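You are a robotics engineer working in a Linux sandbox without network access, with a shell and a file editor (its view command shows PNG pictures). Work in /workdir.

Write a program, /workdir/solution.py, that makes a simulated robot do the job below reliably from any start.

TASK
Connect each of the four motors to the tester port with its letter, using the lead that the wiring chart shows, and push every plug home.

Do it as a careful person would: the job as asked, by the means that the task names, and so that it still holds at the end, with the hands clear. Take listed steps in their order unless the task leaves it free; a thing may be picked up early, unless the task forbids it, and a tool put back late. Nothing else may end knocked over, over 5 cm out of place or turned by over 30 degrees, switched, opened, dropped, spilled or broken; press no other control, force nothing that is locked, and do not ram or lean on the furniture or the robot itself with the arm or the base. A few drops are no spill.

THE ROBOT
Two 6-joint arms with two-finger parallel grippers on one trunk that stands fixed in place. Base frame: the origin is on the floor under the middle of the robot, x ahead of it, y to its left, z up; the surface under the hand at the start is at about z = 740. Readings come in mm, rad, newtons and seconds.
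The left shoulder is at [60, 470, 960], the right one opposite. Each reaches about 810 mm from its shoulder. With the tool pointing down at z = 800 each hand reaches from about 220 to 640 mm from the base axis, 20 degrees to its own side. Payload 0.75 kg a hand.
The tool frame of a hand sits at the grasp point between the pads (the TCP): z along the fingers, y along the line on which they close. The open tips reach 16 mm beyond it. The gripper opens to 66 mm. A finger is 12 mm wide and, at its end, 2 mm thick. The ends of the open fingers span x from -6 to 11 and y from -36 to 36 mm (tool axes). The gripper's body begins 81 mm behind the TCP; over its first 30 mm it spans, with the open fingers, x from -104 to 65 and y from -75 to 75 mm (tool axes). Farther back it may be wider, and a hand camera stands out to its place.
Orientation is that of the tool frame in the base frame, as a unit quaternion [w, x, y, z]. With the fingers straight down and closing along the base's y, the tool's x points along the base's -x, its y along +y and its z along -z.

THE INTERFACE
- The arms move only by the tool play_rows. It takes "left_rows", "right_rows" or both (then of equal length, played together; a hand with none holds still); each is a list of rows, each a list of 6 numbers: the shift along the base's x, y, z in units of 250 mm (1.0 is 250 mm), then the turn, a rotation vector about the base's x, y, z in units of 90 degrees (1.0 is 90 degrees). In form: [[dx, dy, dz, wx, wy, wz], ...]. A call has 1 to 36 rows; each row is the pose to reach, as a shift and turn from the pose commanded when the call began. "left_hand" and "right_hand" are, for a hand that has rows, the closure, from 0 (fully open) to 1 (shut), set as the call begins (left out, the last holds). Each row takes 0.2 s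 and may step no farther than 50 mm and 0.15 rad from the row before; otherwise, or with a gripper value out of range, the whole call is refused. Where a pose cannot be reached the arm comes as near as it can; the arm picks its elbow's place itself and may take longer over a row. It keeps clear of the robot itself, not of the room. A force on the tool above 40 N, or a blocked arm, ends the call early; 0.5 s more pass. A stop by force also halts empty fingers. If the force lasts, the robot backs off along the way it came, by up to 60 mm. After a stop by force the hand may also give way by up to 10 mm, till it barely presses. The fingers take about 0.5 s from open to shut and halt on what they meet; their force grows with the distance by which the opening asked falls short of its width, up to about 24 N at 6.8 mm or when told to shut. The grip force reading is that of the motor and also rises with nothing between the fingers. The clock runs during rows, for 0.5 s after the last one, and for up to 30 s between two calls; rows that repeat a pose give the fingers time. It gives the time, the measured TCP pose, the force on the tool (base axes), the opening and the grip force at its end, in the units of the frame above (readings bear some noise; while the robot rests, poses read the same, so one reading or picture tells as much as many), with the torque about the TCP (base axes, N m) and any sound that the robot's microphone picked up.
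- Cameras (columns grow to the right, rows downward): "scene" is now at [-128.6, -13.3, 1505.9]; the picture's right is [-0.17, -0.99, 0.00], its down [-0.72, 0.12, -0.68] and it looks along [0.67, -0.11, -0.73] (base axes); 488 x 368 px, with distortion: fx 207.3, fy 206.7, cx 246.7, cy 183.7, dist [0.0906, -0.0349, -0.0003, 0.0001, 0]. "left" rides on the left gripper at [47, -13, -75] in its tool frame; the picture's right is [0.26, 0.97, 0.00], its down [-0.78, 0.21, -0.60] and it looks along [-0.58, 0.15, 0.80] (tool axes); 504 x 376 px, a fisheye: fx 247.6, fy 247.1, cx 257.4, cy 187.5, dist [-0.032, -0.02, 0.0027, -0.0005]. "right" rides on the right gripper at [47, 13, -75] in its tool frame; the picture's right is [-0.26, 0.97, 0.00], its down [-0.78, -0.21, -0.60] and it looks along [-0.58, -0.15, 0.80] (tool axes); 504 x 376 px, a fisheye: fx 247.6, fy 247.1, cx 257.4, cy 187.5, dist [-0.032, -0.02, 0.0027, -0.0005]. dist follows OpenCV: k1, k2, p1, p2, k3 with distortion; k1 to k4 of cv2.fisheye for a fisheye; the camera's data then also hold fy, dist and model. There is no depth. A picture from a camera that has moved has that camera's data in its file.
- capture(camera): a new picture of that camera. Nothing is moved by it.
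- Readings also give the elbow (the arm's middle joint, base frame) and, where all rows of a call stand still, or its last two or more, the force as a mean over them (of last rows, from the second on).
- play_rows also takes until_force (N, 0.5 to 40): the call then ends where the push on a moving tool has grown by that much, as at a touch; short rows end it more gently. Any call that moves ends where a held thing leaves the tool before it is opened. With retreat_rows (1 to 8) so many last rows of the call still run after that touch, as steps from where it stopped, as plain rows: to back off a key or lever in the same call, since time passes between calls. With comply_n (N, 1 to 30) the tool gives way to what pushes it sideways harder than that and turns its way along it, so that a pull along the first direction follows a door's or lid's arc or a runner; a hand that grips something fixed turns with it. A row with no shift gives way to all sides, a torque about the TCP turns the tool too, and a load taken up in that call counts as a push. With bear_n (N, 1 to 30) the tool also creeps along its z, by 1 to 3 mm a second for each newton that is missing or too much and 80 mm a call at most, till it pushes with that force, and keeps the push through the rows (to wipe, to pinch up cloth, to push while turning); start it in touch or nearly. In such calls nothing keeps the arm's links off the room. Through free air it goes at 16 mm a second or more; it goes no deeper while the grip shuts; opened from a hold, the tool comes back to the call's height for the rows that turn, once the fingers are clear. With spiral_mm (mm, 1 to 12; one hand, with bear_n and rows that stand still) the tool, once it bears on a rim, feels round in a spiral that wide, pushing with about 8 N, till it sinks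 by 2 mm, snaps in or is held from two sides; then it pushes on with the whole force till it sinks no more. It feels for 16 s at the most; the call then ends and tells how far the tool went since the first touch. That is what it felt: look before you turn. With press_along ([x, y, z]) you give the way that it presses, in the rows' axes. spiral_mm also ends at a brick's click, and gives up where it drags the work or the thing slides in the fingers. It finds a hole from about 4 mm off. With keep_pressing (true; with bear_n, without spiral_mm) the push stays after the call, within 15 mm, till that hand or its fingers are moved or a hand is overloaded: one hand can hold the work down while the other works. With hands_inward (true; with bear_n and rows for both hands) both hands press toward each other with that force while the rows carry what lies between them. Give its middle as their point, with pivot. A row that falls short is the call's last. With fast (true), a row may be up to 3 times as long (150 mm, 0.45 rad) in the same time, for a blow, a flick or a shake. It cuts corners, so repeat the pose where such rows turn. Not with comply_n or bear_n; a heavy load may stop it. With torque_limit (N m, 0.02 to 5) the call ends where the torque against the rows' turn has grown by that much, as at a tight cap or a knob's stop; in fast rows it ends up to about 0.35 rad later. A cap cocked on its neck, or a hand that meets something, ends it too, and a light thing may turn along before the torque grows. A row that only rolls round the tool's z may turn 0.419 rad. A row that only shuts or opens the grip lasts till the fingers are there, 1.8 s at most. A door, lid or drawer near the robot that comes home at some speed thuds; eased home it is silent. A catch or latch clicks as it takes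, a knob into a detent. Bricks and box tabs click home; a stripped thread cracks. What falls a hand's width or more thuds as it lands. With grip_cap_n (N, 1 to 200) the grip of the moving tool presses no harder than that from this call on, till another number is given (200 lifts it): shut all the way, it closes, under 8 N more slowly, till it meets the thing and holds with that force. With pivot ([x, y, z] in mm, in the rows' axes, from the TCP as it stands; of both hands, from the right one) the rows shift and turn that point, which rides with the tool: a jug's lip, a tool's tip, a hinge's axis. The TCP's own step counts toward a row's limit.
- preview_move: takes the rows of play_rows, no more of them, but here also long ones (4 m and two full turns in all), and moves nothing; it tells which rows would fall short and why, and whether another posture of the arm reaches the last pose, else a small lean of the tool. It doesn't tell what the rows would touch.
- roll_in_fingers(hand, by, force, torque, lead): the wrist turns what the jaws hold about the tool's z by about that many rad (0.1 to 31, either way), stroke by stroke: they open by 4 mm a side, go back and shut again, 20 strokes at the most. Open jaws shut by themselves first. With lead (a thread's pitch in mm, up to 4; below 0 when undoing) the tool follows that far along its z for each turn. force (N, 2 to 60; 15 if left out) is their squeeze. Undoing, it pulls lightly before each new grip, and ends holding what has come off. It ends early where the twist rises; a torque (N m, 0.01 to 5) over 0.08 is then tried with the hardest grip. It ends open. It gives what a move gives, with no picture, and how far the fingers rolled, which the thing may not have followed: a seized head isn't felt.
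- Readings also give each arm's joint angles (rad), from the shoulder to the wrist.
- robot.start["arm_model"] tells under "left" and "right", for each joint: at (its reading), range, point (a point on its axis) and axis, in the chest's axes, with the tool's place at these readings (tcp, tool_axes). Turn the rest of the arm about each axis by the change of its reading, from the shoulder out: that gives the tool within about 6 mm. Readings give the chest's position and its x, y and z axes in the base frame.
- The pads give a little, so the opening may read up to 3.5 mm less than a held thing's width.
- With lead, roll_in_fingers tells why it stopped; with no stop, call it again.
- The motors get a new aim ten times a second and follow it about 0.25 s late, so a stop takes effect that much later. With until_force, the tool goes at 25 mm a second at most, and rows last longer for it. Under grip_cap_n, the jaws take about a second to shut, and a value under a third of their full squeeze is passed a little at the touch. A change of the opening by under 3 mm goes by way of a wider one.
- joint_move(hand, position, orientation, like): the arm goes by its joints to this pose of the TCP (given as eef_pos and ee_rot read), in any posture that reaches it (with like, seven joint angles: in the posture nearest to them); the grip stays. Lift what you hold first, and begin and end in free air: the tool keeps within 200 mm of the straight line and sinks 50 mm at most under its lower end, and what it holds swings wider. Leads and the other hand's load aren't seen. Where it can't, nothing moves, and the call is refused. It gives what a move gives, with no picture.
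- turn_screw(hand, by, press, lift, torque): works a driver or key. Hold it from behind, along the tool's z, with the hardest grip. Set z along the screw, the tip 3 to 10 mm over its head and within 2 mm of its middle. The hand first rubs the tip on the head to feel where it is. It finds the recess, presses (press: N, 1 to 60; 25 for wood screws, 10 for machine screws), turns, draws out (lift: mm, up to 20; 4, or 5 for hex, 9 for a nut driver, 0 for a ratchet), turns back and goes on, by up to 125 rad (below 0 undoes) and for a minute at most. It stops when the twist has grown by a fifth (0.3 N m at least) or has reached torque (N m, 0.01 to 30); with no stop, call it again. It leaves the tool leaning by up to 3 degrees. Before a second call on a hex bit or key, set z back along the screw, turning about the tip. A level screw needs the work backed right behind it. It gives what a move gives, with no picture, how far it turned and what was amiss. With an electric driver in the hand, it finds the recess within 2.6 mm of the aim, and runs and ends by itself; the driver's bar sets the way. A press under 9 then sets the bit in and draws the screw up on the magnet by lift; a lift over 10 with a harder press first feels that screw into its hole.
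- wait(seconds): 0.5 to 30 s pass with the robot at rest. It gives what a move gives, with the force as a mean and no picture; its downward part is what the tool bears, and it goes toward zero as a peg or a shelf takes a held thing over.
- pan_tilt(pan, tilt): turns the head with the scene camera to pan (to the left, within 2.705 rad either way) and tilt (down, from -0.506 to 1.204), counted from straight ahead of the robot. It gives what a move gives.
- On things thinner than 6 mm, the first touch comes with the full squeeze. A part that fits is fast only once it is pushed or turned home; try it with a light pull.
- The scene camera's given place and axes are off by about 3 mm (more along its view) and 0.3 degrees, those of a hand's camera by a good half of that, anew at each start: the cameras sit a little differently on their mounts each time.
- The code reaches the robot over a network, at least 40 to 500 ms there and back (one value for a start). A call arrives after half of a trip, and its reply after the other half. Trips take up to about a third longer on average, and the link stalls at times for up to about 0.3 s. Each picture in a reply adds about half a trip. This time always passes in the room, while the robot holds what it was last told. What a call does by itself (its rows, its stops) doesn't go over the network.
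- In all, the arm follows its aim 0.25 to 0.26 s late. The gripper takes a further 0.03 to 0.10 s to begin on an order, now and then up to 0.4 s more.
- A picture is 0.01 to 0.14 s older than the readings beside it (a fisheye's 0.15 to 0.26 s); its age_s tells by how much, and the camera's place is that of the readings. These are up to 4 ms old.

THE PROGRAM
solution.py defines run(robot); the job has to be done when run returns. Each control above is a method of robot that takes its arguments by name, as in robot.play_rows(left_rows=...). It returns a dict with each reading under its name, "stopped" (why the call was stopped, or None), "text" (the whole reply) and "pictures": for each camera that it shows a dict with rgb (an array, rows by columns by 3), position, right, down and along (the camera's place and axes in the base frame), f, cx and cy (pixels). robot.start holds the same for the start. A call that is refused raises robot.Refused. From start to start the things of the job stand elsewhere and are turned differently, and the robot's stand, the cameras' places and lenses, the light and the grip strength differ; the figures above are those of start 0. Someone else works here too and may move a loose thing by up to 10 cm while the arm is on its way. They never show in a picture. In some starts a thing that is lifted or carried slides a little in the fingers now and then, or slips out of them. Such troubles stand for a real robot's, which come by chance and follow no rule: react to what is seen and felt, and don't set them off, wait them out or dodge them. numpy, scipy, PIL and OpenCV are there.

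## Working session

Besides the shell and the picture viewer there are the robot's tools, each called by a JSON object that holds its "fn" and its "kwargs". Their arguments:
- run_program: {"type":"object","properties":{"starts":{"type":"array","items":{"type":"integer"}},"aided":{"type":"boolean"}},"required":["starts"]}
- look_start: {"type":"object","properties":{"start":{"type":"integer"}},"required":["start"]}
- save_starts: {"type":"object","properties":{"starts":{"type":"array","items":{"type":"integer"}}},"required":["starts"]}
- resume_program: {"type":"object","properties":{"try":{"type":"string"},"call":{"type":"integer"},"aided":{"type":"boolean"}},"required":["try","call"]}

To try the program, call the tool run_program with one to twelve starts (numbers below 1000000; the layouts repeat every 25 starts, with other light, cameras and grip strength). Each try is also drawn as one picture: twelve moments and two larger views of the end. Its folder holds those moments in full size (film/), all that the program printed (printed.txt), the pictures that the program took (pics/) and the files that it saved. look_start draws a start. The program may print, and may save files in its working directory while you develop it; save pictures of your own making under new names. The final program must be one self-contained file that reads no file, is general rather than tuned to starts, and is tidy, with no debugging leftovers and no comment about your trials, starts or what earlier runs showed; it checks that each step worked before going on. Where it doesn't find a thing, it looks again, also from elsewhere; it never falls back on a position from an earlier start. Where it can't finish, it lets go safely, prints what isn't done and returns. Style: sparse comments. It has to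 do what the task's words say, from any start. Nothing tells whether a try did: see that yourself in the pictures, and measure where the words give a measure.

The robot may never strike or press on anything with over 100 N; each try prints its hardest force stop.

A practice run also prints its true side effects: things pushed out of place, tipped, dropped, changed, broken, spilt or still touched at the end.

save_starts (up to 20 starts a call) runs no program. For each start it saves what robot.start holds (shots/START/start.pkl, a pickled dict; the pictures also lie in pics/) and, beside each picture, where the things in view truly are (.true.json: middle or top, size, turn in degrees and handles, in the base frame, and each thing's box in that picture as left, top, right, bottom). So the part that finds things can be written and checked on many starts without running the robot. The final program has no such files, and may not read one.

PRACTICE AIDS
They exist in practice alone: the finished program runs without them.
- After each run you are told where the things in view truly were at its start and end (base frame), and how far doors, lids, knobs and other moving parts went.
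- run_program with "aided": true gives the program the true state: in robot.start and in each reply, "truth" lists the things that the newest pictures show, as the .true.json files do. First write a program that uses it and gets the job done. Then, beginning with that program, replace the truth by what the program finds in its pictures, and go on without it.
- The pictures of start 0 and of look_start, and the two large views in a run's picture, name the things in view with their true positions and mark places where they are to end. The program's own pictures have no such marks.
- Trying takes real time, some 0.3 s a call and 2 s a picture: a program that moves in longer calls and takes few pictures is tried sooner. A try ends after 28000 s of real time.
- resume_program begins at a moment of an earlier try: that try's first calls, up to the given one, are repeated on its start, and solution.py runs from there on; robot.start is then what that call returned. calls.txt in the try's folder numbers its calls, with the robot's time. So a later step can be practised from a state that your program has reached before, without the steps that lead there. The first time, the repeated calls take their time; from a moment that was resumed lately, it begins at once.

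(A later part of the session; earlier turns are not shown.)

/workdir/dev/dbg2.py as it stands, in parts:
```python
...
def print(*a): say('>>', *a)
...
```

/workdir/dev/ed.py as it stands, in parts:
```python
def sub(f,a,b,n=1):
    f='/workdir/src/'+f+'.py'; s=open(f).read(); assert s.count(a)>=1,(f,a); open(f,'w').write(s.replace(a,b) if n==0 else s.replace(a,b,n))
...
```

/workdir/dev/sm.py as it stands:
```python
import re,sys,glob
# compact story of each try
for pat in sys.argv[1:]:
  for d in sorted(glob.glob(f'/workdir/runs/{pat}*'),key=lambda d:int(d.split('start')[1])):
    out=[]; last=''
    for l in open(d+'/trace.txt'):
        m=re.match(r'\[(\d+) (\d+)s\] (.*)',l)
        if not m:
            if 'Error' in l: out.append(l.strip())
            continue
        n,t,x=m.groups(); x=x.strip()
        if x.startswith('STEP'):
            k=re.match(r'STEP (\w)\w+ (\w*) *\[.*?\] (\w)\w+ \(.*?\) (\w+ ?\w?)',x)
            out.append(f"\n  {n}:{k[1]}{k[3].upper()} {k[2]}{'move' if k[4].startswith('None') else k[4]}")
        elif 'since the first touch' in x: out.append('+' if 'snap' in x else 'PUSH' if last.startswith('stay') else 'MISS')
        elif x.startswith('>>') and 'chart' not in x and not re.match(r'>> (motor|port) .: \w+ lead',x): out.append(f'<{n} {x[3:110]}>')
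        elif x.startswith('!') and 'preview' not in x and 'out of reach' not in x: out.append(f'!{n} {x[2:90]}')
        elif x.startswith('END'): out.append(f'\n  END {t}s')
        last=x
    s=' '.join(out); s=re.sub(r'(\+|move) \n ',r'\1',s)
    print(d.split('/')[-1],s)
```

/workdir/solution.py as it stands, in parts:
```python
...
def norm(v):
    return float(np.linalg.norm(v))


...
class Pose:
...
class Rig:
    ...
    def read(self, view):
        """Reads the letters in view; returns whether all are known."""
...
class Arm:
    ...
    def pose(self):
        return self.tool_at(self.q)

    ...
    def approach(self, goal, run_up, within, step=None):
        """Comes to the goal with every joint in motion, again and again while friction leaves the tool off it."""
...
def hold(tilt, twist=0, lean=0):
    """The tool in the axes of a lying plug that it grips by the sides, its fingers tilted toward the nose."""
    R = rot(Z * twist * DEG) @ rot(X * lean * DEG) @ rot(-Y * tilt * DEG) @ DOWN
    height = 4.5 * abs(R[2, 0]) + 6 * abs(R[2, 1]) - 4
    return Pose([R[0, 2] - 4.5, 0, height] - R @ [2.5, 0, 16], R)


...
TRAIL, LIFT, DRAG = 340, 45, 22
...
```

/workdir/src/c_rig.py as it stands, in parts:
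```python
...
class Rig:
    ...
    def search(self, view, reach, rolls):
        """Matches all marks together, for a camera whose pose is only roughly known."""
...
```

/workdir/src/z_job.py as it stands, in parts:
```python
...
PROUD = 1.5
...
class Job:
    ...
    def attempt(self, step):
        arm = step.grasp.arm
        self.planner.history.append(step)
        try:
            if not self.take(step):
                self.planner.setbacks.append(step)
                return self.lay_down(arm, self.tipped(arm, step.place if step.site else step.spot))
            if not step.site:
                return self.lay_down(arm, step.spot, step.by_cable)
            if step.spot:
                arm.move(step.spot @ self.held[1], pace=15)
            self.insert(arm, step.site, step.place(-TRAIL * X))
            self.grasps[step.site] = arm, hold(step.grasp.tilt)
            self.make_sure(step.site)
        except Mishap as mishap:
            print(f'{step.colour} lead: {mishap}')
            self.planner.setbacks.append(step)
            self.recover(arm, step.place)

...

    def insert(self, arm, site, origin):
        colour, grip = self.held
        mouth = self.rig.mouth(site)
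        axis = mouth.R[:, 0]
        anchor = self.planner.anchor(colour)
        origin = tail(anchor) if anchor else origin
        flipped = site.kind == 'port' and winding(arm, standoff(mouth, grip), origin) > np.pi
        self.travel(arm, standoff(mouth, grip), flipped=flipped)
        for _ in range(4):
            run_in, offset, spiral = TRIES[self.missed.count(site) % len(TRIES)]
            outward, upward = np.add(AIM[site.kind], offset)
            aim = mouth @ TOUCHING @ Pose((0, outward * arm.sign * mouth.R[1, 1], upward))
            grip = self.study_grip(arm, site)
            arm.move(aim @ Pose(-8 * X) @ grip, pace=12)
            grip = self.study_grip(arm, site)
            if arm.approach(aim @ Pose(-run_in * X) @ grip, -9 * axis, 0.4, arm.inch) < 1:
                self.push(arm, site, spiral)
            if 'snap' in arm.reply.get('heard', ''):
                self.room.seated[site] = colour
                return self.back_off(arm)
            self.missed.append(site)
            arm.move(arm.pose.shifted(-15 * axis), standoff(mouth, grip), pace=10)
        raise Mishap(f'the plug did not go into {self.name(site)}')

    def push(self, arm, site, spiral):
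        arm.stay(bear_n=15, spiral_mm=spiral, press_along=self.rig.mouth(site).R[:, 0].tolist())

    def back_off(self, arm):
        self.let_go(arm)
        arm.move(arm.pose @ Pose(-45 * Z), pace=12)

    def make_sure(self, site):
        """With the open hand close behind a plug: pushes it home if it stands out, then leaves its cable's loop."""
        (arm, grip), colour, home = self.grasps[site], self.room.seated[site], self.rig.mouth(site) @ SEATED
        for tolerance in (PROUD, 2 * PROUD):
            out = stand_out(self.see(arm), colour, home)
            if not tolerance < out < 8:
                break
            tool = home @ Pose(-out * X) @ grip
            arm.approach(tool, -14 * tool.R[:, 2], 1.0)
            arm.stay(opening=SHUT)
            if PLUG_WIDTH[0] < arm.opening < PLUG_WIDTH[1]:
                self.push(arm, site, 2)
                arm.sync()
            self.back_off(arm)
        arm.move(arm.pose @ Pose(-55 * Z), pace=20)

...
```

View /tmp/z.png

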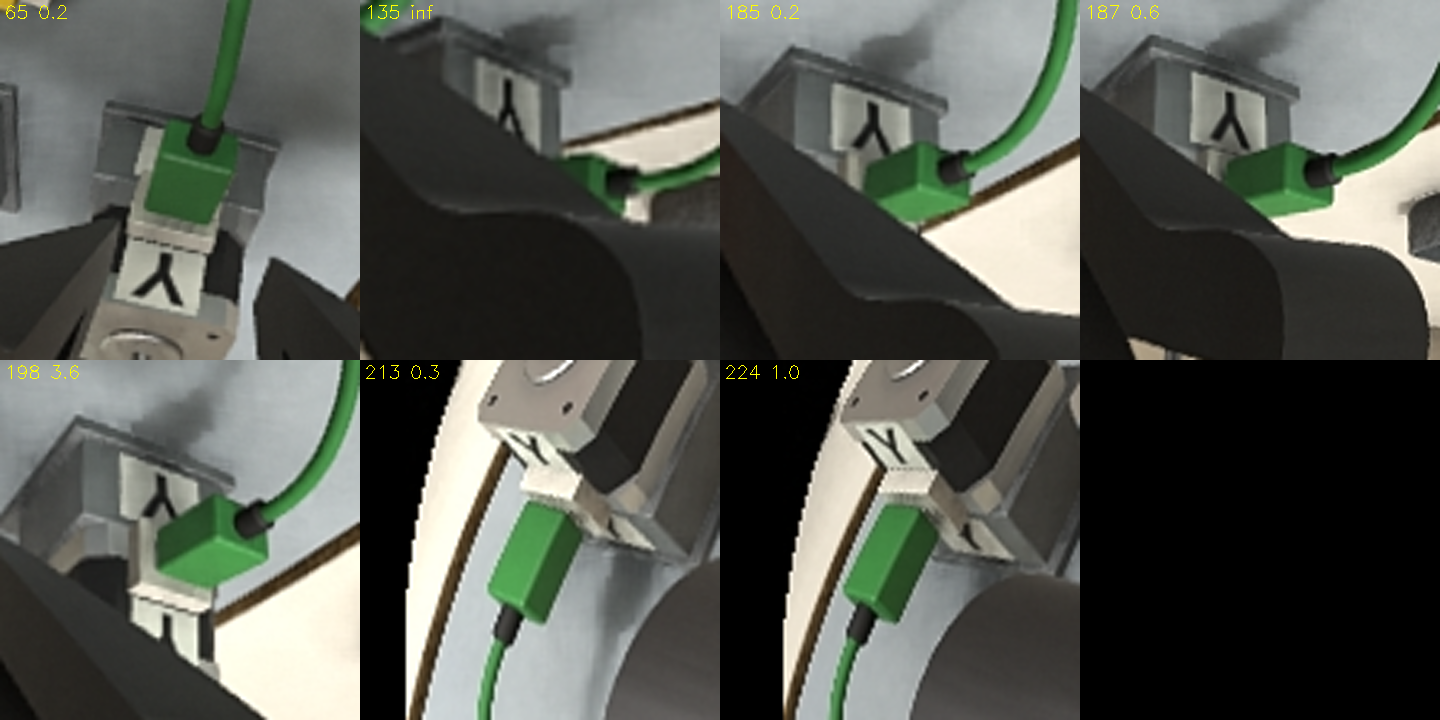

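```bash
cd /workdir && awk -F'[[ ]' '$2>=137 && $2<=153' runs/060_start106/trace.txt | cut -c1-230; echo; awk -F'[[ ]' '$2>=168 && $2<=219' runs/060_start115/trace.txt | grep -v "fix\|bench" | cut -c1-230; echo; awk -F'[[ ]' '$2>=438 && $2<=455' runs/060_start115/trace.txt | grep -v "fix\|bench" | cut -c1-230
```

```text
[137 279s]   fix left 9 [ 0.5 -0.   0.3 -0.1 -0.1  0. ]
[138 283s]   over red [464.  90. 743.] {'green'}
[138 283s]   bench red [(0.95, [480, -284, 746, -86]), (0.87, [467, 95, 746, 75])] []
[139 283s] STEP red  [467, 95, 746, 75] left (14, 0, 0) motor X None
[142 294s]   fix left 2 [ 0.5 -1.4 -0.8 -0.2 -0.1 -0.2]
[142 294s]   fit 78 [-0.1 -0.3  0.7 -0.8  0.1 -0.5] at [465.8  96.1 746.7] []
[142 294s]   crowding 95
[144 298s]   approach [1.1] [-0.6 -0.9  1.5] F [-5.3  4.2  4.7]
[145 299s]   ! play_rows ['stopped in row 1 (left hand): the force on the tool passed its limit at 40 N (the readings are from after the stop); the commanded pose is now the measured one']
[145 299s]   stay {'opening': 0} opening 12.6 moved [ 2.8 -1.4  3.9]
[145 299s] >> red lead: the fingers closed to 12.6 mm
[146 301s]   stay {'opening': 26} opening 26.0 moved [ 0.8 -0.9  3.8]
[151 311s]   fix left 7 [ 0.1  0.  -1.   0.1  0.   0.2]
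[152 311s]   fix right 7 [ 0.1 -0.1 -0.4 -0.   0.  -0.1]
[152 311s]   bench red [(0.94, [482, -285, 746, -82]), (0.79, [455, 78, 746, -116])] []
[153 311s] STEP red  [482, -285, 746, -82] right (-15, 0, 0) None [424, -277, 746, -95]

[168 304s]   stay {'opening': 26} opening 25.8 moved [ 0. -0.  0.]
[171 306s]   out red [505. 119. 778.] -0.3 []
[176 313s] STEP red  [463, -190, 746, -68] right (0, 0, 9) None [328, -72, 746, -98]
[179 326s]   fit 74 [-0.4  0.3  0.8 -0.1  0.   0.3] at [ 463.1 -188.7  746.8] []
[179 326s]   crowding 0
[187 337s]   approach [6.0, 1.8, 1.6, 0.8] [-0.7 -0.4 -1. ] F [-2.8 -3.2 16. ]
[188 338s]   ! play_rows ['stopped in row 1 (right hand): the force on the tool passed its limit at 40 N (the readings are from after the stop); the commanded pose is now the measured one']
[188 338s]   stay {'opening': 0} opening 16.0 moved [-0.9  0.1 -0.6]
[193 347s]   stay {'opening': 26} opening 25.8 moved [ 0.4 -0.  -0.3]
[199 357s] STEP red  [306, -100, 746, -116] left (36, 0, 0) port X None
[201 365s]   fit 55 [ 3.4  1.6 -2.6  0.1  0.7  0.3] at [ 303.2 -112.4  743.4] []
[203 367s]   fit 37 [-8.9 -0.5  4.8  2.2  0.8 -9.2] at [ 306.7 -100.3  750.8] []
[205 368s]   fit 42 [-3.4 -0.8  1.7 -0.8  0.1 -6.1] at [ 304.  -102.7  747.7] []
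[205 368s]   crowding 1
[207 372s]   approach [1.4] [ 0.1  1.4 -2.3] F [-3.7  7.3  5.4]
[208 374s]   stay {'opening': 0} opening 16.1 moved [ 0.6 -0.9 -0.1]
[211 380s]   fit 35 [ 0.3  0.9  1.1 -1.4  5.1  0.9] at [518.9  48.4 823.1] []
[211 380s] >> red lead: the plug does not sit in the fingers as it should
[214 388s]   stay {'opening': 26} opening 26.0 moved [ 0.7  0.2 -1.5]
[219 394s] STEP yellow CABLE [466, 24, 744, 112] right (15, 0, -12) None [419, -131, 746, 84]

[438 746s]   ! preview_move ["left hand would fall short: row 12 (row 12: the arm would meet the robot's body; short by 45.0 mm and 0.017 rad; no clear posture reaches the last pose from here)"]
[439 746s]   ! preview_move ["left hand would fall short: row 10 (row 10: the arm would meet the robot's body; short by 43.0 mm and 0.0 rad; no clear posture reaches the last pose from here)"]
[440 746s] STEP red CABLE [259, 141, 744, 146] left (0, 0, 0) None [323, 198, 746, -166]
[450 766s]   approach [2.2, 2.5, 0.8] [0.  0.8 1. ] F [-7.3 14.4 23.1]
[451 767s]   ! play_rows ['stopped in row 1 (left hand): the force on the tool passed its limit at 40 N (the readings are from after the stop); the commanded pose is now the measured one']
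[451 767s]   stay {'opening': 0} opening 18.1 moved [ 0.8 -0.9  0.2]
[451 767s] >> red lead: the fingers closed to 18.1 mm
[452 768s]   stay {'opening': 26} opening 26.0 moved [-0.2  1.5  0.1]
```

```bash
cd /workdir && cat src/e_arm.py
```

```text
# Sections through a finger: place along the tool's z, extent in x, extent outward from the pad.
FINGER = np.array([(16, -2, 7, 0, 2), (-29, -14, 19, 3.5, 15), (-44, -23, 20, 6, 27), (-47, -24, 26, 6, 26),
                   (-54, -26, 26, 7, 26), (-63, -19, 24, 8, 23), (-81, -22, 16, 7, 30)])
TIP = np.array([7.0, 0, 16])
DOWN = np.diag([-1.0, 1, -1])


def fingers(opening):
    """Both fingers as convex pieces, in the tool's axes."""
    sections = [corners((x0, y0, z), (x1, y1, z))[::2] + Y * opening / 2 for z, x0, x1, y0, y1 in FINGER]
    return [np.vstack(pair) * [1, side, 1] for pair in zip(sections, sections[1:]) for side in (-1, 1)]


def pointing(place, yaw=0, pitch=0):
    return Pose(place, rot(Z * yaw * DEG) @ rot(-Y * pitch * DEG) @ DOWN)


def skirting(aims):
    """The aims after the first, changed so that the wrist passes its straight position within one row."""
    def bent(q, angle):
        return np.r_[q[:4], np.copysign(max(abs(angle), 0.055), angle), q[5]]
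    rows = []
    for a, b in zip(aims, aims[1:]):
        if a[4] * b[4] < 0:
            rows += [bent(a, 0.01 * a[4]), bent(a, 0.01 * b[4])]
        rows.append(bent(b, b[4]))
    return rows


class Chain:
    """The kinematics of one arm, with its six moving joints."""
    USED = [0, 1, 3, 4, 5, 6]

    def __init__(self, start, side):
        model = start['arm_model'][side]
        chest = Pose(start['chest position'], np.transpose(start['chest axes']))
        self.home = np.array(model['at'])[self.USED]
        self.limits = np.array(model['range'])[self.USED]
        self.points = chest(np.array(model['point'])[self.USED])
        self.axes = np.array([unit(chest.R @ a) for a in np.array(model['axis'])[self.USED]])
        self.tool = chest @ Pose(model['tcp'], squared_up(np.transpose(model['tool_axes'])))
        self.wrist = self.tool.inv()(self.points[4])

    def forward(self, q):
        pose = Pose((0, 0, 0))
        for axis, point, turn in zip(self.axes, self.points, q - self.home):
            R = rot(axis * turn)
            pose = pose @ Pose(point - R @ point, R)
        return pose @ self.tool

    def levers(self, q, point):
        """How each joint moves a point of the tool, in mm per rad."""
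        here = self.forward(q)(point)
        return np.array([self.forward(q + 1e-4 * d)(point) - here for d in np.eye(6)]) / 1e-4

    def inverse(self, pose, flipped=False):
        a, (shoulder, elbow, wrist) = self.axes, self.points[[1, 2, 4]]
        upper, fore, goal = elbow - shoulder, wrist - elbow, pose(self.wrist) - shoulder
        bend = (goal @ goal - upper @ upper - fore @ fore) / (2 * norm(upper) * norm(fore))
        now = angle_about(a[2], upper, fore)
        d0 = angle_about(a[0], wrist - shoulder, goal)
        d2 = np.sign(now) * np.arccos(np.clip(bend, -1, 1)) - now
        R0, R2 = rot(a[0] * d0), rot(a[2] * d2)
        d1 = angle_about(a[1], upper + R2 @ fore, R0.T @ goal)
        rest = (R0 @ rot(a[1] * d1) @ R2).T @ pose.R @ self.tool.R.T
        now = angle_about(a[4], a[3], a[5])
        d4 = np.sign(-now if flipped else now) * np.arccos(np.clip(a[3] @ rest @ a[5], -1, 1)) - now
        R4 = rot(a[4] * d4)
        d3 = angle_about(a[3], R4 @ a[5], rest @ a[5])
        d5 = angle_about(a[5], a[4], (rot(a[3] * d3) @ R4).T @ rest @ a[4])
        return (self.home + [d0, d1, d2, d3, d4, d5] + np.pi) % (2 * np.pi) - np.pi

    def margin(self, q, flipping=False):
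        """The least room left to a joint limit, a straight elbow or a straight wrist (rad)."""
        room = np.minimum(q - self.limits[:, 0], self.limits[:, 1] - q).min()
        return min(room, q[2] - 0.35, abs(q[4]) - 0.15 + flipping)


class Arm:
    # Unknowns that pictures of the rig reveal: joint offsets, base shift, camera shift and turn.
    DOUBT = np.r_[0.015, 0.02, 0.025, 0.05, 0.05, 0.05, 10, 10, 4, [1.6] * 3, [0.004] * 3]
    FRICTION = np.array([0.0024, 0.003, 0.005, 0.0025, 0.004, 0.002])
    WEIGHT = np.array([0, 4.1e-5, 2.7e-5, 7e-5, 5e-5, 0])

    def __init__(self, robot, side):
        self.robot, self.side = robot, side
        self.sign = 1 if side == 'left' else -1
        self.chain = Chain(robot.start, side)
        self.error, self.doubt = np.zeros(15), np.diag(self.DOUBT ** 2)
        self.heard_pop = False
        self.note(robot.start)
        self.commanded, self.aim, self.fixed_at = None, self.q, self.q
        self.white, self.tips_found = None, False
        self.mount = self.read.inv() @ View(robot.start['pictures'][side]).read

    def note(self, reply):
        w, x, y, z = reply[self.side + '_ee_rot']
        self.read = Pose(reply[self.side + '_eef_pos'], Rotation.from_quat([x, y, z, w]).as_matrix())
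        self.flipped = reply[self.side + '_joint angles'][5] < 0
        self.q = self.chain.inverse(self.read, self.flipped)
        self.opening = reply[self.side + '_opening']
        self.reply = reply
        self.heard_pop |= 'pop' in reply.get('heard', '')

    def tool_at(self, q, error=None):
        error = self.error if error is None else error
        return self.chain.forward(q + error[:6]).shifted(error[6:9])

    def camera_at(self, q, error=None):
        error = self.error if error is None else error
        return self.tool_at(q, error) @ self.mount.nudged(error[9:])

    @property
    def pose(self):
        return self.tool_at(self.q)

    def joints_for(self, pose, flipped=False):
        return self.chain.inverse(pose.shifted(-self.error[6:9]), flipped) - self.error[:6]

    def look(self, rig):
        view = View(self.robot.capture(camera=self.side)['pictures'][self.side])
        self.read = view.read @ self.mount.inv()
        self.q = self.chain.inverse(self.read, self.flipped)
        view.pose = self.camera_at(self.q)
        view.hide([self.pose(piece) for piece in fingers(self.opening)])
        if not view.balance(rig.mat) and self.white is not None:
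            view.white = self.white
        self.white = view.white
        return view

    def find_tips(self, view):
        """Corrects the camera's place on the hand by where the fingertips appear."""
        eye = self.mount.nudged(self.error[9:])
        shape = cv2.GaussianBlur(1 - np.float32(view.silhouette(fingers(self.opening), pose=eye)), (0, 0), 1.2)
        rim = cv2.GaussianBlur(shape * (1 - shape), (0, 0), 1.5) > 0.01
        tips, seen = [], []
        for tip in (TIP + Y * self.opening / 2, TIP - Y * self.opening / 2):
            uv = view.project(tip, eye)
            low, high = np.int32(uv) - 24, np.int32(uv) + 24
            scores = correlate(np.sqrt(cut(view.grey, low - 14, high + 14)) * 20, cut(shape, low, high),
                               cut(rim, low, high) > 0)
            if best := summit(scores, 0.85):
                tips.append(tip)
                seen.append(uv + best[0])
        if len(tips) < 2:
            return False

        def misses(change):
            return (view.project(tips, self.mount.nudged((self.error + change)[9:])) - seen) / 0.5
        change, self.doubt = robust_fit(misses, np.zeros(15), self.doubt)
        self.error = self.error + change
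        view.pose = self.camera_at(self.q)
        return True

    def fix(self, view, rig, rough=False):
        """Corrects the arm's model, and with it the view's pose, by the rig's marks."""
        travel = np.abs(self.q - self.fixed_at)
        doubt = self.doubt + np.diag(np.r_[0.002 ** 2 + 0.008 ** 2 * np.minimum(travel, 1), np.zeros(9)])
        change, seen = np.zeros(15), []
        for reach, least in ((None, None), (4, 0.8), (2, 0.87)):
            if reach is None:
                seen = rig.search(view, *((45, (-6, -3, 0, 3, 6)) if rough else (12, (0,))))
            else:
                seen = rig.sightings(view, reach, least)
            if len(seen) < (3 + (reach is None) if rough else 1):
                view.pose = self.camera_at(self.q)
                return []
            points = np.array([mark.pose.p for mark, _, _ in seen])
            uv, sigma = np.array([s[1] for s in seen]), np.array([[s[2]] for s in seen])

            def misses(change):
                return (view.project(points, self.camera_at(self.q, self.error + change)) - uv) / sigma
            change, left = robust_fit(misses, change, doubt)
            view.pose = self.camera_at(self.q, self.error + change)
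        agreeing = [s[0] for s, miss in zip(seen, misses(change)) if norm(miss) < 4]
        self.error, self.doubt, self.fixed_at = self.error + change, left, self.q
        return agreeing

    def lead(self, q, way=0):
        """How far each joint has to be aimed off its goal, against weight and friction."""
        sag = self.WEIGHT * self.chain.levers(q, (0, 0, -100))[:, 2]
        return sag + way * (self.FRICTION + 0.6 * np.abs(sag))

    def hop(self, q, way=0):
        """Goes by the joints; this also sets the commanded pose, which rows count from, to a known one."""
        self.aim = q + self.lead(q, way)
        self.commanded = self.chain.forward(self.aim)
        x, y, z, w = Rotation.from_matrix(self.commanded.R).as_quat()
        self.note(self.robot.joint_move(hand=self.side, position=self.commanded.p.tolist(), orientation=[w, x, y, z],
                                        like=np.insert(q, 2, 0).tolist()))

    def sync(self):
        if self.commanded is None:
            with suppress(self.robot.Refused):
                self.hop(self.q)

    def rows(self, aims):
        rows = [np.zeros(6)]
        for q in aims:
            row = self.chain.forward(q).minus(self.commanded)
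            if norm(row[3:] - rows[-1][3:]) > np.pi:
                row[3:] -= 2 * np.pi * unit(row[3:])
            rows.append(row)
        return {self.side + '_rows': (np.array(rows[1:]) / np.repeat([250, np.pi / 2], 3)).tolist()}

    def send(self, rows, opening=None, **options):
        if opening is not None:
            options[self.side + '_hand'] = float(np.clip(1 - opening / 66, 0, 1))
        try:
            self.note(self.robot.play_rows(**rows, **options))
        except self.robot.Refused as refusal:
            self.commanded = None
            raise Mishap(str(refusal)) from refusal
        if self.reply['stopped'] or 'out of reach' in self.reply['text'] or 'bear_n' in options:
            self.commanded = None

    def stay(self, **options):
        self.send({self.side + '_rows': [[0] * 6] * 3}, **options)

    def play(self, aims, opening=None):
        """Plays rows that aim the joints at these angles, as far as the arm can follow them."""
        for i in range(0, len(aims), 26):
            self.send(self.rows(aims[i:i + 26]), opening)
            if self.reply['stopped']:
                raise Mishap(self.reply['stopped'])
            if not self.commanded:
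                return self.sync()
            self.aim = aims[i:i + 26][-1]
            self.commanded = self.chain.forward(self.aim)

    def would_reach(self, path):
        self.sync()
        picked = [path[i] for i in np.unique(np.linspace(0, len(path) - 1, 30).astype(int))]
        with suppress(self.robot.Refused):
            return 'would fall short' not in self.robot.preview_move(**self.rows(picked))['text']
        return False

    def spaced(self, a, b, pace):
        """Joint angles from a to b, close enough together for rows."""
        move = self.chain.forward(b).minus(self.chain.forward(a))
        count = int(max(norm(move[:3]) / pace, norm(move[3:]) / 0.11, np.abs(b - a).max() / 0.16)) + 1
        if count == 1:
            return [b]
        stops = np.linspace(a, b, count + 1)
        return [q for c, d in zip(stops, stops[1:]) for q in self.spaced(c, d, 1.15 * pace if pace < 38 else pace)]

    def follow(self, path, pace=30, opening=None):
        """Goes through joint angles."""
        self.sync()
        aims, way, last = [self.aim], np.zeros(6), self.q
        for q in [q for a, b in zip([self.q] + path, path) for q in self.spaced(a, b, pace)]:
            moving = np.abs(q - last) > 0.0007
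            way, last = np.where(moving, np.sign(q - last), way), np.where(moving, q, last)
            aims += self.spaced(aims[-1], q + self.lead(q, 0.9 * way), 48)
        self.play(skirting(aims), opening)
        if norm(self.pose.p - self.tool_at(path[-1]).p) > 25:
            self.commanded = None
            raise Shortfall(f'the {self.side} hand fell short of its goal')

    def line(self, *goals):
        """Joint angles along straight lines of the tool."""
        path, start = [], self.pose
        for goal in goals:
            move = goal.minus(start)
            count = int(max(norm(move[:3]) / 30, norm(move[3:]) / 0.1)) + 1
            path += [self.joints_for(start.nudged(move * (i + 1) / count), self.flipped) for i in range(count)]
            start = goal
        return path

    def move(self, *goals, **options):
        self.follow(self.line(*goals), **options)

    def approach(self, goal, run_up, within, step=None):
        """Comes to the goal with every joint in motion, again and again while friction leaves the tool off it."""
        q, trim = self.joints_for(goal, self.flipped), np.zeros(6)
        back = self.joints_for(goal.shifted(run_up), self.flipped) - q
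        back = np.sign(back) * np.maximum(np.abs(back), self.FRICTION / within)
        for gain in (0.9, 0.6, 0.5, 0.4, 0.4, 0.3, 0.3, 0.3):
            (step or self.glide)(q + trim, back)
            miss = norm(np.cross(goal.p - self.pose.p, unit(run_up)))
            if miss < within:
                break
            trim += gain * (q - self.q)
        return miss

    def glide(self, q, back):
        self.follow([q + back], 12)
        self.follow([q], 4)

    def inch(self, q, back):
        """Like glide, but by the joints, which is more exact than rows."""
        try:
            self.hop(q + back, np.sign(back))
            self.hop(q, -0.9 * np.sign(back))
        except self.robot.Refused:
            self.commanded = None
            self.glide(q, back)

    def sweep(self, goal, arch, flipped=False):
        """Joint angles that turn the wrist evenly while the tool follows an arch to the goal."""
        start, end, origin = self.q, self.joints_for(goal, flipped), self.pose.p
        count = int(max(norm(goal.p - origin) / 40, np.abs(end - start).max() / 0.25)) + 2
        path, bend = [], np.zeros(6)
        for t in np.arange(1, count) / count:
            point = origin + t * (goal.p - origin) + np.sin(np.pi * t) * arch
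            for _ in range(4):
                q = start + t * (end - start) + bend
                J = self.chain.levers(q, (0, 0, 0))[:3]
                bend[:3] += np.linalg.solve(J @ J.T + 900 * np.eye(3), J @ (point - self.tool_at(q).p))
            path.append(start + t * (end - start) + bend)
        return path + [end]
```

```bash
cd /workdir && cp -r src /tmp/src_060 && cat dev/ed.py && python3 - <<'E'
exec(open('/workdir/dev/ed.py').read())
f='src/z_job.py'
sub(f,"""            self.insert(arm, step.site, step.place(-TRAIL * X))
            self.grasps[step.site] = arm, hold(step.grasp.tilt)
            self.make_sure(step.site)
""","""            cocked = self.insert(arm, step.site, step.place(-TRAIL * X))
            self.grasps[step.site] = arm, hold(step.grasp.tilt)
            self.make_sure(step.site, cocked)
""")
sub(f,"""    def insert(self, arm, site, origin):
""","""    def insert(self, arm, site, origin):
        \"\"\"Pushes the held plug in till it snaps; tells whether the hand strayed so far that it may sit cocked.\"\"\"
""")
sub(f,"""            if arm.approach(aim @ Pose(-run_in * X) @ grip, -9 * axis, 0.4, arm.inch) < 1:
                self.push(arm, site, spiral)
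            if 'snap' in arm.reply.get('heard', ''):
                self.room.seated[site] = colour
                return self.back_off(arm)
""","""            poised = aim @ Pose(-run_in * X) @ grip
            if arm.approach(poised, -9 * axis, 0.4, arm.inch) < 1:
                self.push(arm, site, spiral)
            if 'snap' in arm.reply.get('heard', ''):
                self.room.seated[site] = colour
                strayed = norm(np.cross(arm.pose.p - poised.p, axis))
                self.back_off(arm)
                return strayed > spiral + 2
""")
sub(f,"def make_sure(self, site):","def make_sure(self, site, cocked=False):")
sub(f,"for tolerance in (PROUD, 2 * PROUD):","for tolerance in (-np.inf if cocked else PROUD, 2 * PROUD):")
E
diff /tmp/src_060/z_job.py src/z_job.py; cat dev/mk.sh; dev/mk.sh d; sed -i 's/return strayed > spiral + 2/return strayed > -1/' solution.py; grep -n "return strayed" solution.py
```

```text
def sub(f,a,b,n=1):
    f='/workdir/src/'+f+'.py'; s=open(f).read(); assert s.count(a)>=1,(f,a); open(f,'w').write(s.replace(a,b) if n==0 else s.replace(a,b,n))
def between(f,a,b,new):
    f='/workdir/src/'+f+'.py'; s=open(f).read(); i=s.index(a); j=s.index(b,i) if b else len(s); open(f,'w').write(s[:i]+new+s[j:])
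#!/bin/bash
# usage: mk.sh [d] [exp file]   (d = with tracing)
cd /workdir; cat src/[a-z]_*.py > solution.py
if [ "$1" = d ]; then cat dev/dbg2.py $2 >> solution.py; fi
python3 -m py_compile solution.py && wc -l solution.py
1873 solution.pyTraceback (most recent call last):
  File "<stdin>", line 3, in <module>
  File "<string>", line 2, in sub
FileNotFoundError: [Errno 2] No such file or directory: '/workdir/src/src/z_job.py.py'
```

```bash
cd /workdir && python3 - <<'E'
exec(open('/workdir/dev/ed.py').read())
f='z_job'
sub(f,"""            self.insert(arm, step.site, step.place(-TRAIL * X))
            self.grasps[step.site] = arm, hold(step.grasp.tilt)
            self.make_sure(step.site)
""","""            cocked = self.insert(arm, step.site, step.place(-TRAIL * X))
            self.grasps[step.site] = arm, hold(step.grasp.tilt)
            self.make_sure(step.site, cocked)
""")
sub(f,"""    def insert(self, arm, site, origin):
""","""    def insert(self, arm, site, origin):
        \"\"\"Pushes the held plug in till it snaps; tells whether the hand strayed so far that it may sit cocked.\"\"\"
""")
sub(f,"""            if arm.approach(aim @ Pose(-run_in * X) @ grip, -9 * axis, 0.4, arm.inch) < 1:
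                self.push(arm, site, spiral)
            if 'snap' in arm.reply.get('heard', ''):
                self.room.seated[site] = colour
                return self.back_off(arm)
""","""            poised = aim @ Pose(-run_in * X) @ grip
            if arm.approach(poised, -9 * axis, 0.4, arm.inch) < 1:
                self.push(arm, site, spiral)
            if 'snap' in arm.reply.get('heard', ''):
                self.room.seated[site] = colour
                strayed = norm(np.cross(arm.pose.p - poised.p, axis))
                self.back_off(arm)
                return strayed > spiral + 2
""")
sub(f,"def make_sure(self, site):","def make_sure(self, site, cocked=False):")
sub(f,"for tolerance in (PROUD, 2 * PROUD):","for tolerance in (-np.inf if cocked else PROUD, 2 * PROUD):")
E
diff /tmp/src_060/z_job.py src/z_job.py | head -40; dev/mk.sh d; sed -i 's/return strayed > spiral + 2/return strayed > -1/' solution.py; grep -n "return strayed" solution.py
```

```text
191c191
<             self.insert(arm, step.site, step.place(-TRAIL * X))
---
>             cocked = self.insert(arm, step.site, step.place(-TRAIL * X))
193c193
<             self.make_sure(step.site)
---
>             self.make_sure(step.site, cocked)
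265a266
>         """Pushes the held plug in till it snaps; tells whether the hand strayed so far that it may sit cocked."""
280c281,282
<             if arm.approach(aim @ Pose(-run_in * X) @ grip, -9 * axis, 0.4, arm.inch) < 1:
---
>             poised = aim @ Pose(-run_in * X) @ grip
>             if arm.approach(poised, -9 * axis, 0.4, arm.inch) < 1:
284c286,288
<                 return self.back_off(arm)
---
>                 strayed = norm(np.cross(arm.pose.p - poised.p, axis))
>                 self.back_off(arm)
>                 return strayed > spiral + 2
296c300
<     def make_sure(self, site):
---
>     def make_sure(self, site, cocked=False):
299c303
<         for tolerance in (PROUD, 2 * PROUD):
---
>         for tolerance in (-np.inf if cocked else PROUD, 2 * PROUD):
1877 solution.py
1695:                return strayed > -1
```

{"fn": "run_program", "kwargs": {"starts": [111,92,103,114]}}

```text
start 111: the program ran to its end; ended at 771 s after 392 calls; force stops 0; side effects: none; picture: runs/061_start111/film.png
truly, at the start (base frame, mm): blue motor lead middle [311.0, 38.0, 743.0]; blue motor plug middle [282.0, 227.0, 746.0], turned 1.0 degrees; blue motor plug middle [352.0, -149.0, 746.0], turned -170.0 degrees; red motor lead middle [269.0, 18.0, 744.0]; red motor plug middle [338.0, 191.0, 746.0], turned -34.0 degrees; red motor plug middle [283.0, -164.0, 746.0], turned -157.0 degrees; yellow motor lead middle [454.0, 52.0, 743.0]; yellow motor plug middle [473.0, 242.0, 746.0], turned -2.0 degrees; yellow motor plug middle [436.0, -139.0, 746.0], turned 175.0 degrees; green motor lead middle [442.0, 114.0, 744.0]; green motor plug middle [401.0, 301.0, 746.0], turned 6.0 degrees; green motor plug middle [487.0,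 -72.0, 746.0], turned -171.0 degrees; control board middle [455.0, -335.0, 750.0], turned -93.0 degrees; wiring chart middle [703.0, 81.0, 873.0], turned -95.0 degrees; fan bridge middle [305.0, -370.0, 750.0], turned -87.0 degrees
truly, at the end (base frame, mm): blue motor lead middle [476.0, -22.0, 799.0]; blue motor plug middle [540.0, 71.0, 784.0], turned 88.0 degrees; blue motor plug middle [505.0, -120.0, 779.0], turned -90.0 degrees; red motor lead middle [459.0, 183.0, 781.0]; red motor plug middle [505.0, 218.0, 779.0], turned -90.0 degrees; red motor plug middle [540.0, 147.0, 784.0], turned 90.0 degrees; yellow motor lead middle [463.0, -3.0, 786.0]; yellow motor plug middle [540.0, 33.0, 784.0], turned 92.0 degrees; yellow motor plug middle [505.0, -38.0, 779.0], turned -88.0 degrees; green motor lead middle [484.0, 208.0, 778.0]; green motor plug middle [505.0, 300.0, 779.0], turned -90.0 degrees; green motor plug middle [540.0, 109.0, 784.0], turned 91.0 degrees; control board middle [455.0, -335.0, 750.0], turned -93.0 degrees; fan bridge middle [305.0, -370.0, 750.0], turned -87.0 degrees; towel tray middle [440.0, 555.0, 752.0], turned -90.0 degrees; wiring chart middle [703.0, 81.0, 873.0], turned -95.0 degrees

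start 92: the program ran to its end; ended at 711 s after 375 calls; force stops 0; side effects: none; picture: runs/061_start92/film.png
truly, at the start (base frame, mm): blue motor lead middle [298.0, -134.0, 744.0]; blue motor plug middle [262.0, 54.0, 746.0], turned 14.0 degrees; blue motor plug middle [310.0, -324.0, 746.0], turned -179.0 degrees; red motor lead middle [325.0, 20.0, 743.0]; red motor plug middle [341.0, 202.0, 746.0], turned 10.0 degrees; red motor plug middle [223.0, -131.0, 746.0], turned 133.0 degrees; yellow motor lead middle [422.0, -86.0, 743.0]; yellow motor plug middle [383.0, 101.0, 746.0], turned 10.0 degrees; yellow motor plug middle [459.0, -274.0, 746.0], turned -174.0 degrees; green motor lead middle [445.0, -57.0, 744.0]; green motor plug middle [476.0, 132.0, 746.0], turned -7.0 degrees; green motor plug middle [401.0, -244.0, 746.0], turned 166.0 degrees; fan bridge middle [305.0, -470.0, 750.0], turned -87.0 degrees; control board middle [455.0, -435.0, 750.0], turned -93.0 degrees
truly, at the end (base frame, mm): blue motor lead middle [473.0, -123.0, 797.0]; blue motor plug middle [540.0, -29.0, 784.0], turned 90.0 degrees; blue motor plug middle [505.0, -220.0, 779.0], turned -89.0 degrees; red motor lead middle [458.0, 82.0, 781.0]; red motor plug middle [505.0, 118.0, 779.0], turned -91.0 degrees; red motor plug middle [540.0, 47.0, 784.0], turned 88.0 degrees; yellow motor lead middle [462.0, -99.0, 778.0]; yellow motor plug middle [539.0, -67.0, 784.0], turned 90.0 degrees; yellow motor plug middle [505.0, -138.0, 779.0], turned -88.0 degrees; green motor lead middle [484.0, 107.0, 777.0]; green motor plug middle [505.0, 200.0, 779.0], turned -90.0 degrees; green motor plug middle [540.0, 9.0, 784.0], turned 90.0 degrees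; control board middle [455.0, -435.0, 750.0], turned -93.0 degrees; fan bridge middle [305.0, -470.0, 750.0], turned -87.0 degrees; towel tray middle [440.0, 455.0, 752.0], turned -90.0 degrees

start 103: the program ran to its end; ended at 830 s after 434 calls; force stops 0; side effects: none; picture: runs/061_start103/film.png
truly, at the start (base frame, mm): blue motor lead middle [279.0, -135.0, 743.0]; blue motor plug middle [297.0, 56.0, 746.0], turned -2.0 degrees; blue motor plug middle [246.0, -324.0, 746.0], turned 169.0 degrees; red motor lead middle [462.0, -47.0, 743.0]; red motor plug middle [448.0, 145.0, 746.0], turned 4.0 degrees; red motor plug middle [464.0, -238.0, 746.0], turned 178.0 degrees; yellow motor lead middle [347.0, -7.0, 743.0]; yellow motor plug middle [303.0, 180.0, 746.0], turned 13.0 degrees; yellow motor plug middle [390.0, -194.0, 746.0], turned -167.0 degrees; green motor lead middle [460.0, 28.0, 744.0]; green motor plug middle [488.0, 217.0, 746.0], turned -4.0 degrees; green motor plug middle [429.0, -161.0, 746.0], turned 174.0 degrees; towel tray middle [440.0, 455.0, 752.0], turned -90.0 degrees; control board middle [455.0, -435.0, 750.0], turned -93.0 degrees; fan bridge middle [305.0, -470.0, 750.0], turned -87.0 degrees
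truly, at the end (base frame, mm): blue motor lead middle [473.0, -123.0, 794.0]; blue motor plug middle [540.0, -29.0, 784.0], turned 91.0 degrees; blue motor plug middle [505.0, -220.0, 779.0], turned -90.0 degrees; red motor lead middle [460.0, 82.0, 779.0]; red motor plug middle [505.0, 118.0, 779.0], turned -91.0 degrees; red motor plug middle [540.0, 47.0, 784.0], turned 88.0 degrees; yellow motor lead middle [467.0, -101.0, 780.0]; yellow motor plug middle [540.0, -67.0, 784.0], turned 89.0 degrees; yellow motor plug middle [505.0, -138.0, 779.0], turned -88.0 degrees; green motor lead middle [478.0, 106.0, 790.0]; green motor plug middle [504.0, 200.0, 779.0], turned -88.0 degrees; green motor plug middle [540.0, 9.0, 784.0], turned 89.0 degrees; control board middle [455.0, -435.0, 750.0], turned -93.0 degrees; towel tray middle [440.0, 455.0, 752.0], turned -90.0 degrees; fan bridge middle [305.0, -470.0, 750.0], turned -87.0 degrees; wiring chart middle [744.0, -74.0, 873.0], turned -80.0 degrees

start 114: the program ran to its end; ended at 976 s after 442 calls; force stops 0; side effects: none; picture: runs/061_start114/film.png
truly, at the start (base frame, mm): blue motor lead middle [331.0, -83.0, 743.0]; blue motor plug middle [319.0, 109.0, 746.0], turned 4.0 degrees; blue motor plug middle [343.0, -274.0, 746.0], turned -176.0 degrees; red motor lead middle [461.0, -89.0, 743.0]; red motor plug middle [464.0, 103.0, 746.0], turned -2.0 degrees; red motor plug middle [461.0, -280.0, 746.0], turned -180.0 degrees; yellow motor lead middle [395.0, -160.0, 743.0]; yellow motor plug middle [376.0, 31.0, 746.0], turned 6.0 degrees; yellow motor plug middle [414.0, -351.0, 746.0], turned -174.0 degrees; green motor lead middle [483.0, -2.0, 744.0];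 green motor plug middle [507.0, 188.0, 746.0], turned -6.0 degrees; green motor plug middle [439.0, -188.0, 746.0], turned 161.0 degrees; control board middle [455.0, -485.0, 750.0], turned -93.0 degrees; fan bridge middle [305.0, -520.0, 750.0], turned -87.0 degrees; wiring chart middle [703.0, -30.0, 873.0], turned -94.0 degrees; leaflet middle [684.0, -690.0, 873.0], turned -90.0 degrees
truly, at the end (base frame, mm): blue motor lead middle [471.0, -173.0, 795.0]; blue motor plug middle [539.0, -79.0, 784.0], turned 89.0 degrees; blue motor plug middle [505.0, -270.0, 779.0], turned -90.0 degrees; red motor lead middle [468.0, 45.0, 816.0]; red motor plug middle [505.0, 68.0, 779.0], turned -92.0 degrees; red motor plug middle [539.0, -3.0, 784.0], turned 91.0 degrees; yellow motor lead middle [461.0, -152.0, 780.0]; yellow motor plug middle [540.0, -117.0, 784.0], turned 89.0 degrees; yellow motor plug middle [505.0, -188.0, 779.0], turned -89.0 degrees; green motor lead middle [486.0, 56.0, 779.0]; green motor plug middle [505.0, 150.0, 779.0], turned -90.0 degrees; green motor plug middle [540.0, -41.0, 784.0], turned 89.0 degrees; control board middle [455.0, -485.0, 750.0], turned -93.0 degrees; towel tray middle [440.0, 405.0, 752.0], turned -90.0 degrees; fan bridge middle [305.0, -520.0, 750.0], turned -87.0 degrees; wiring chart middle [703.0, -30.0, 873.0], turned -94.0 degrees
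```

```bash
cd /workdir && python3 dev/sm.py 061 | cut -c1-250; python3 - <<'E'
import re,glob,numpy as np
for f in sorted(glob.glob('/workdir/runs/061_*/trace.txt')):
    L=open(f).read().split('\n'); out=[]
    for i,l in enumerate(L):
        if "'spiral_mm': 2}" in l:
            b=[x for x in L[:i] if ' out ' in x][-1]; a=[x for x in L[i:] if ' out ' in x][0]
            g=lambda s: float(re.search(r'\] (-?[\d.]+|inf) \[',s[12:]).group(1))
            first=[x for x in L[:i-1] if 'first touch' in x][-1]
            ft=lambda s:(re.search(r'first touch: (\[.*?\])',s) or [0,'-'])[1]
            out.append(f"{g(b):+.1f}>{g(a):+.1f} {ft(first)} {ft(L[i-1])} {'snap' if 'snap' in L[i-1] else ''}")
    print(f[14:27]); print('\n'.join('   '+o for o in out))
E
```

```text
061_start92 
  30:gL motor Y + PUSH 
  66:gL port Y + PUSH 
  107:yR motor E + PUSH 
  157:yR port E + PUSH 
  209:bR motor Z + PUSH 
  244:bR port Z + PUSH 
  284:rL motor X + PUSH 
  330:rL port X + PUSH 
  END 711s
061_start103 
  42:gL move 56:gL motor Y + PUSH 
  94:gL port Y + PUSH 
  127:rL motor X + PUSH 
  196:rR move 212:rL port X MISS + PUSH 
  261:yR motor E + PUSH 
  315:yR port E + PUSH 
  351:bR motor Z + PUSH 
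  388:bR port Z MISS + PUSH 
  END 830s
061_start111 
  42:gL motor Y + PUSH 
  88:gL port Y + PUSH 
  129:yR motor E + PUSH 
  171:yL port E + PUSH 
  221:rL motor X + PUSH 
  253:rL port X + PUSH 
  289:bR motor Z MISS + PUSH 
  342:bL port Z + PUSH 
  END 771s
061_start114 
  34:gR move 50:gR move 73:gL motor Y + PUSH 
  118:gR port Y <128 green lead: the plug has shifted too far in the fingers> 
  137:gR port Y <149 green lead: the plug has shifted too far in the fingers> 
  159:gR port Y + PUSH 
  195:rR move 211:rL motor X + PUSH 
  246:rR port X + PUSH 
  287:yR motor E + PUSH 
  321:yR port E + PUSH 
  363:bR motor Z + PUSH 
  398:bR port Z + PUSH 
  END 976s
061_start103/
   -0.6>-0.6 [8.6, -1.2, 4.9] [1.0, 0.7, 2.3] 
   -0.2>-0.5 [-1.7, -1.0, -7.9] [-0.3, 2.2, -1.9] 
   +0.9>-0.8 [6.1, 0.3, 0.0] [0.9, 0.2, 1.2] 
   -0.7>-0.8 [-0.5, -0.1, -6.3] [0.7, 1.7, -0.9] 
   -0.3>+0.2 [7.5, 1.2, 1.1] [0.2, -1.9, 0.7] 
   +0.4>+0.1 [-3.4, 1.6, -8.0] [-0.5, 0.1, -1.1] 
   -0.6>+0.3 [5.9, 0.5, 0.2] [0.4, -1.7, -0.1] 
   -0.6>-0.7 [-0.3, 0.1, -6.0] [-0.2, -0.5, -1.4] 
061_start111/
   +1.3>+0.1 [6.0, -0.6, 0.1] [1.2, -0.1, 0.0] 
   -0.1>-0.6 [-1.1, -0.3, -7.7] [-1.1, -0.3, -1.1] 
   +0.9>+0.9 [6.0, -0.1, -0.8] [0.6, -1.6, 0.1] 
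   -0.3>+0.3 [-4.4, -0.1, -8.1] [0.8, -0.3, -1.4] 
   +2.2>-0.4 [6.5, -0.4, 0.1] [0.7, 0.0, -0.1] 
   -0.4>-0.6 [-0.4, 0.2, -5.6] [0.1, 0.1, -0.9] 
   -0.9>-1.2 [6.2, -0.1, 0.4] [0.6, 0.1, -0.2] 
   +0.3>-0.5 [-0.2, -1.8, -7.9] [-0.3, 1.8, -2.0] 
061_start114/
   -0.6>-0.7 [6.8, 0.1, 0.2] [2.2, -0.6, -0.2] 
   -0.8>-0.9 [1.0, -0.1, -6.3] [-1.8, -0.6, -1.7] 
   -0.4>-0.6 [6.7, 0.0, 0.3] [1.9, 0.1, 1.9] 
   +1.0>-0.9 [0.0, 0.2, -5.8] [-1.5, -1.9, -1.9] 
   -0.7>+0.6 [6.3, 0.0, 0.1] [2.6, -1.5, 0.5] 
   -0.8>-0.1 [0.2, -0.2, -5.7] [0.1, -0.2, -1.3] 
   -0.5>-0.8 [5.1, 0.2, 0.0] [2.2, 0.3, 0.0] 
   -0.4>-0.9 [0.6, 0.1, -5.7] [-1.7, -0.3, -1.7] 
061_start92/t
   +0.3>-0.7 [5.8, -0.1, -0.3] [2.9, -0.1, 0.0] 
   -0.3>-0.3 [-0.2, 0.7, -6.3] [-0.3, 0.7, -0.9] 
   -0.6>-0.7 [7.1, -0.5, 0.2] [1.0, -1.3, 2.4] 
   +1.9>-0.5 [-0.2, -0.2, -4.9] [-2.2, -1.1, -2.1] 
   +0.3>+0.5 [6.5, -0.3, 0.1] [0.4, -1.7, 1.0] 
   -0.6>-0.9 [-0.5, -0.3, -6.1] [0.6, -0.8, -1.5] 
   -0.1>-1.2 [5.9, -0.2, 0.4] [1.6, 0.3, 2.3] 
   -0.3>-0.4 [-0.3, 1.0, -6.5] [-1.5, 0.9, -1.0] 
```

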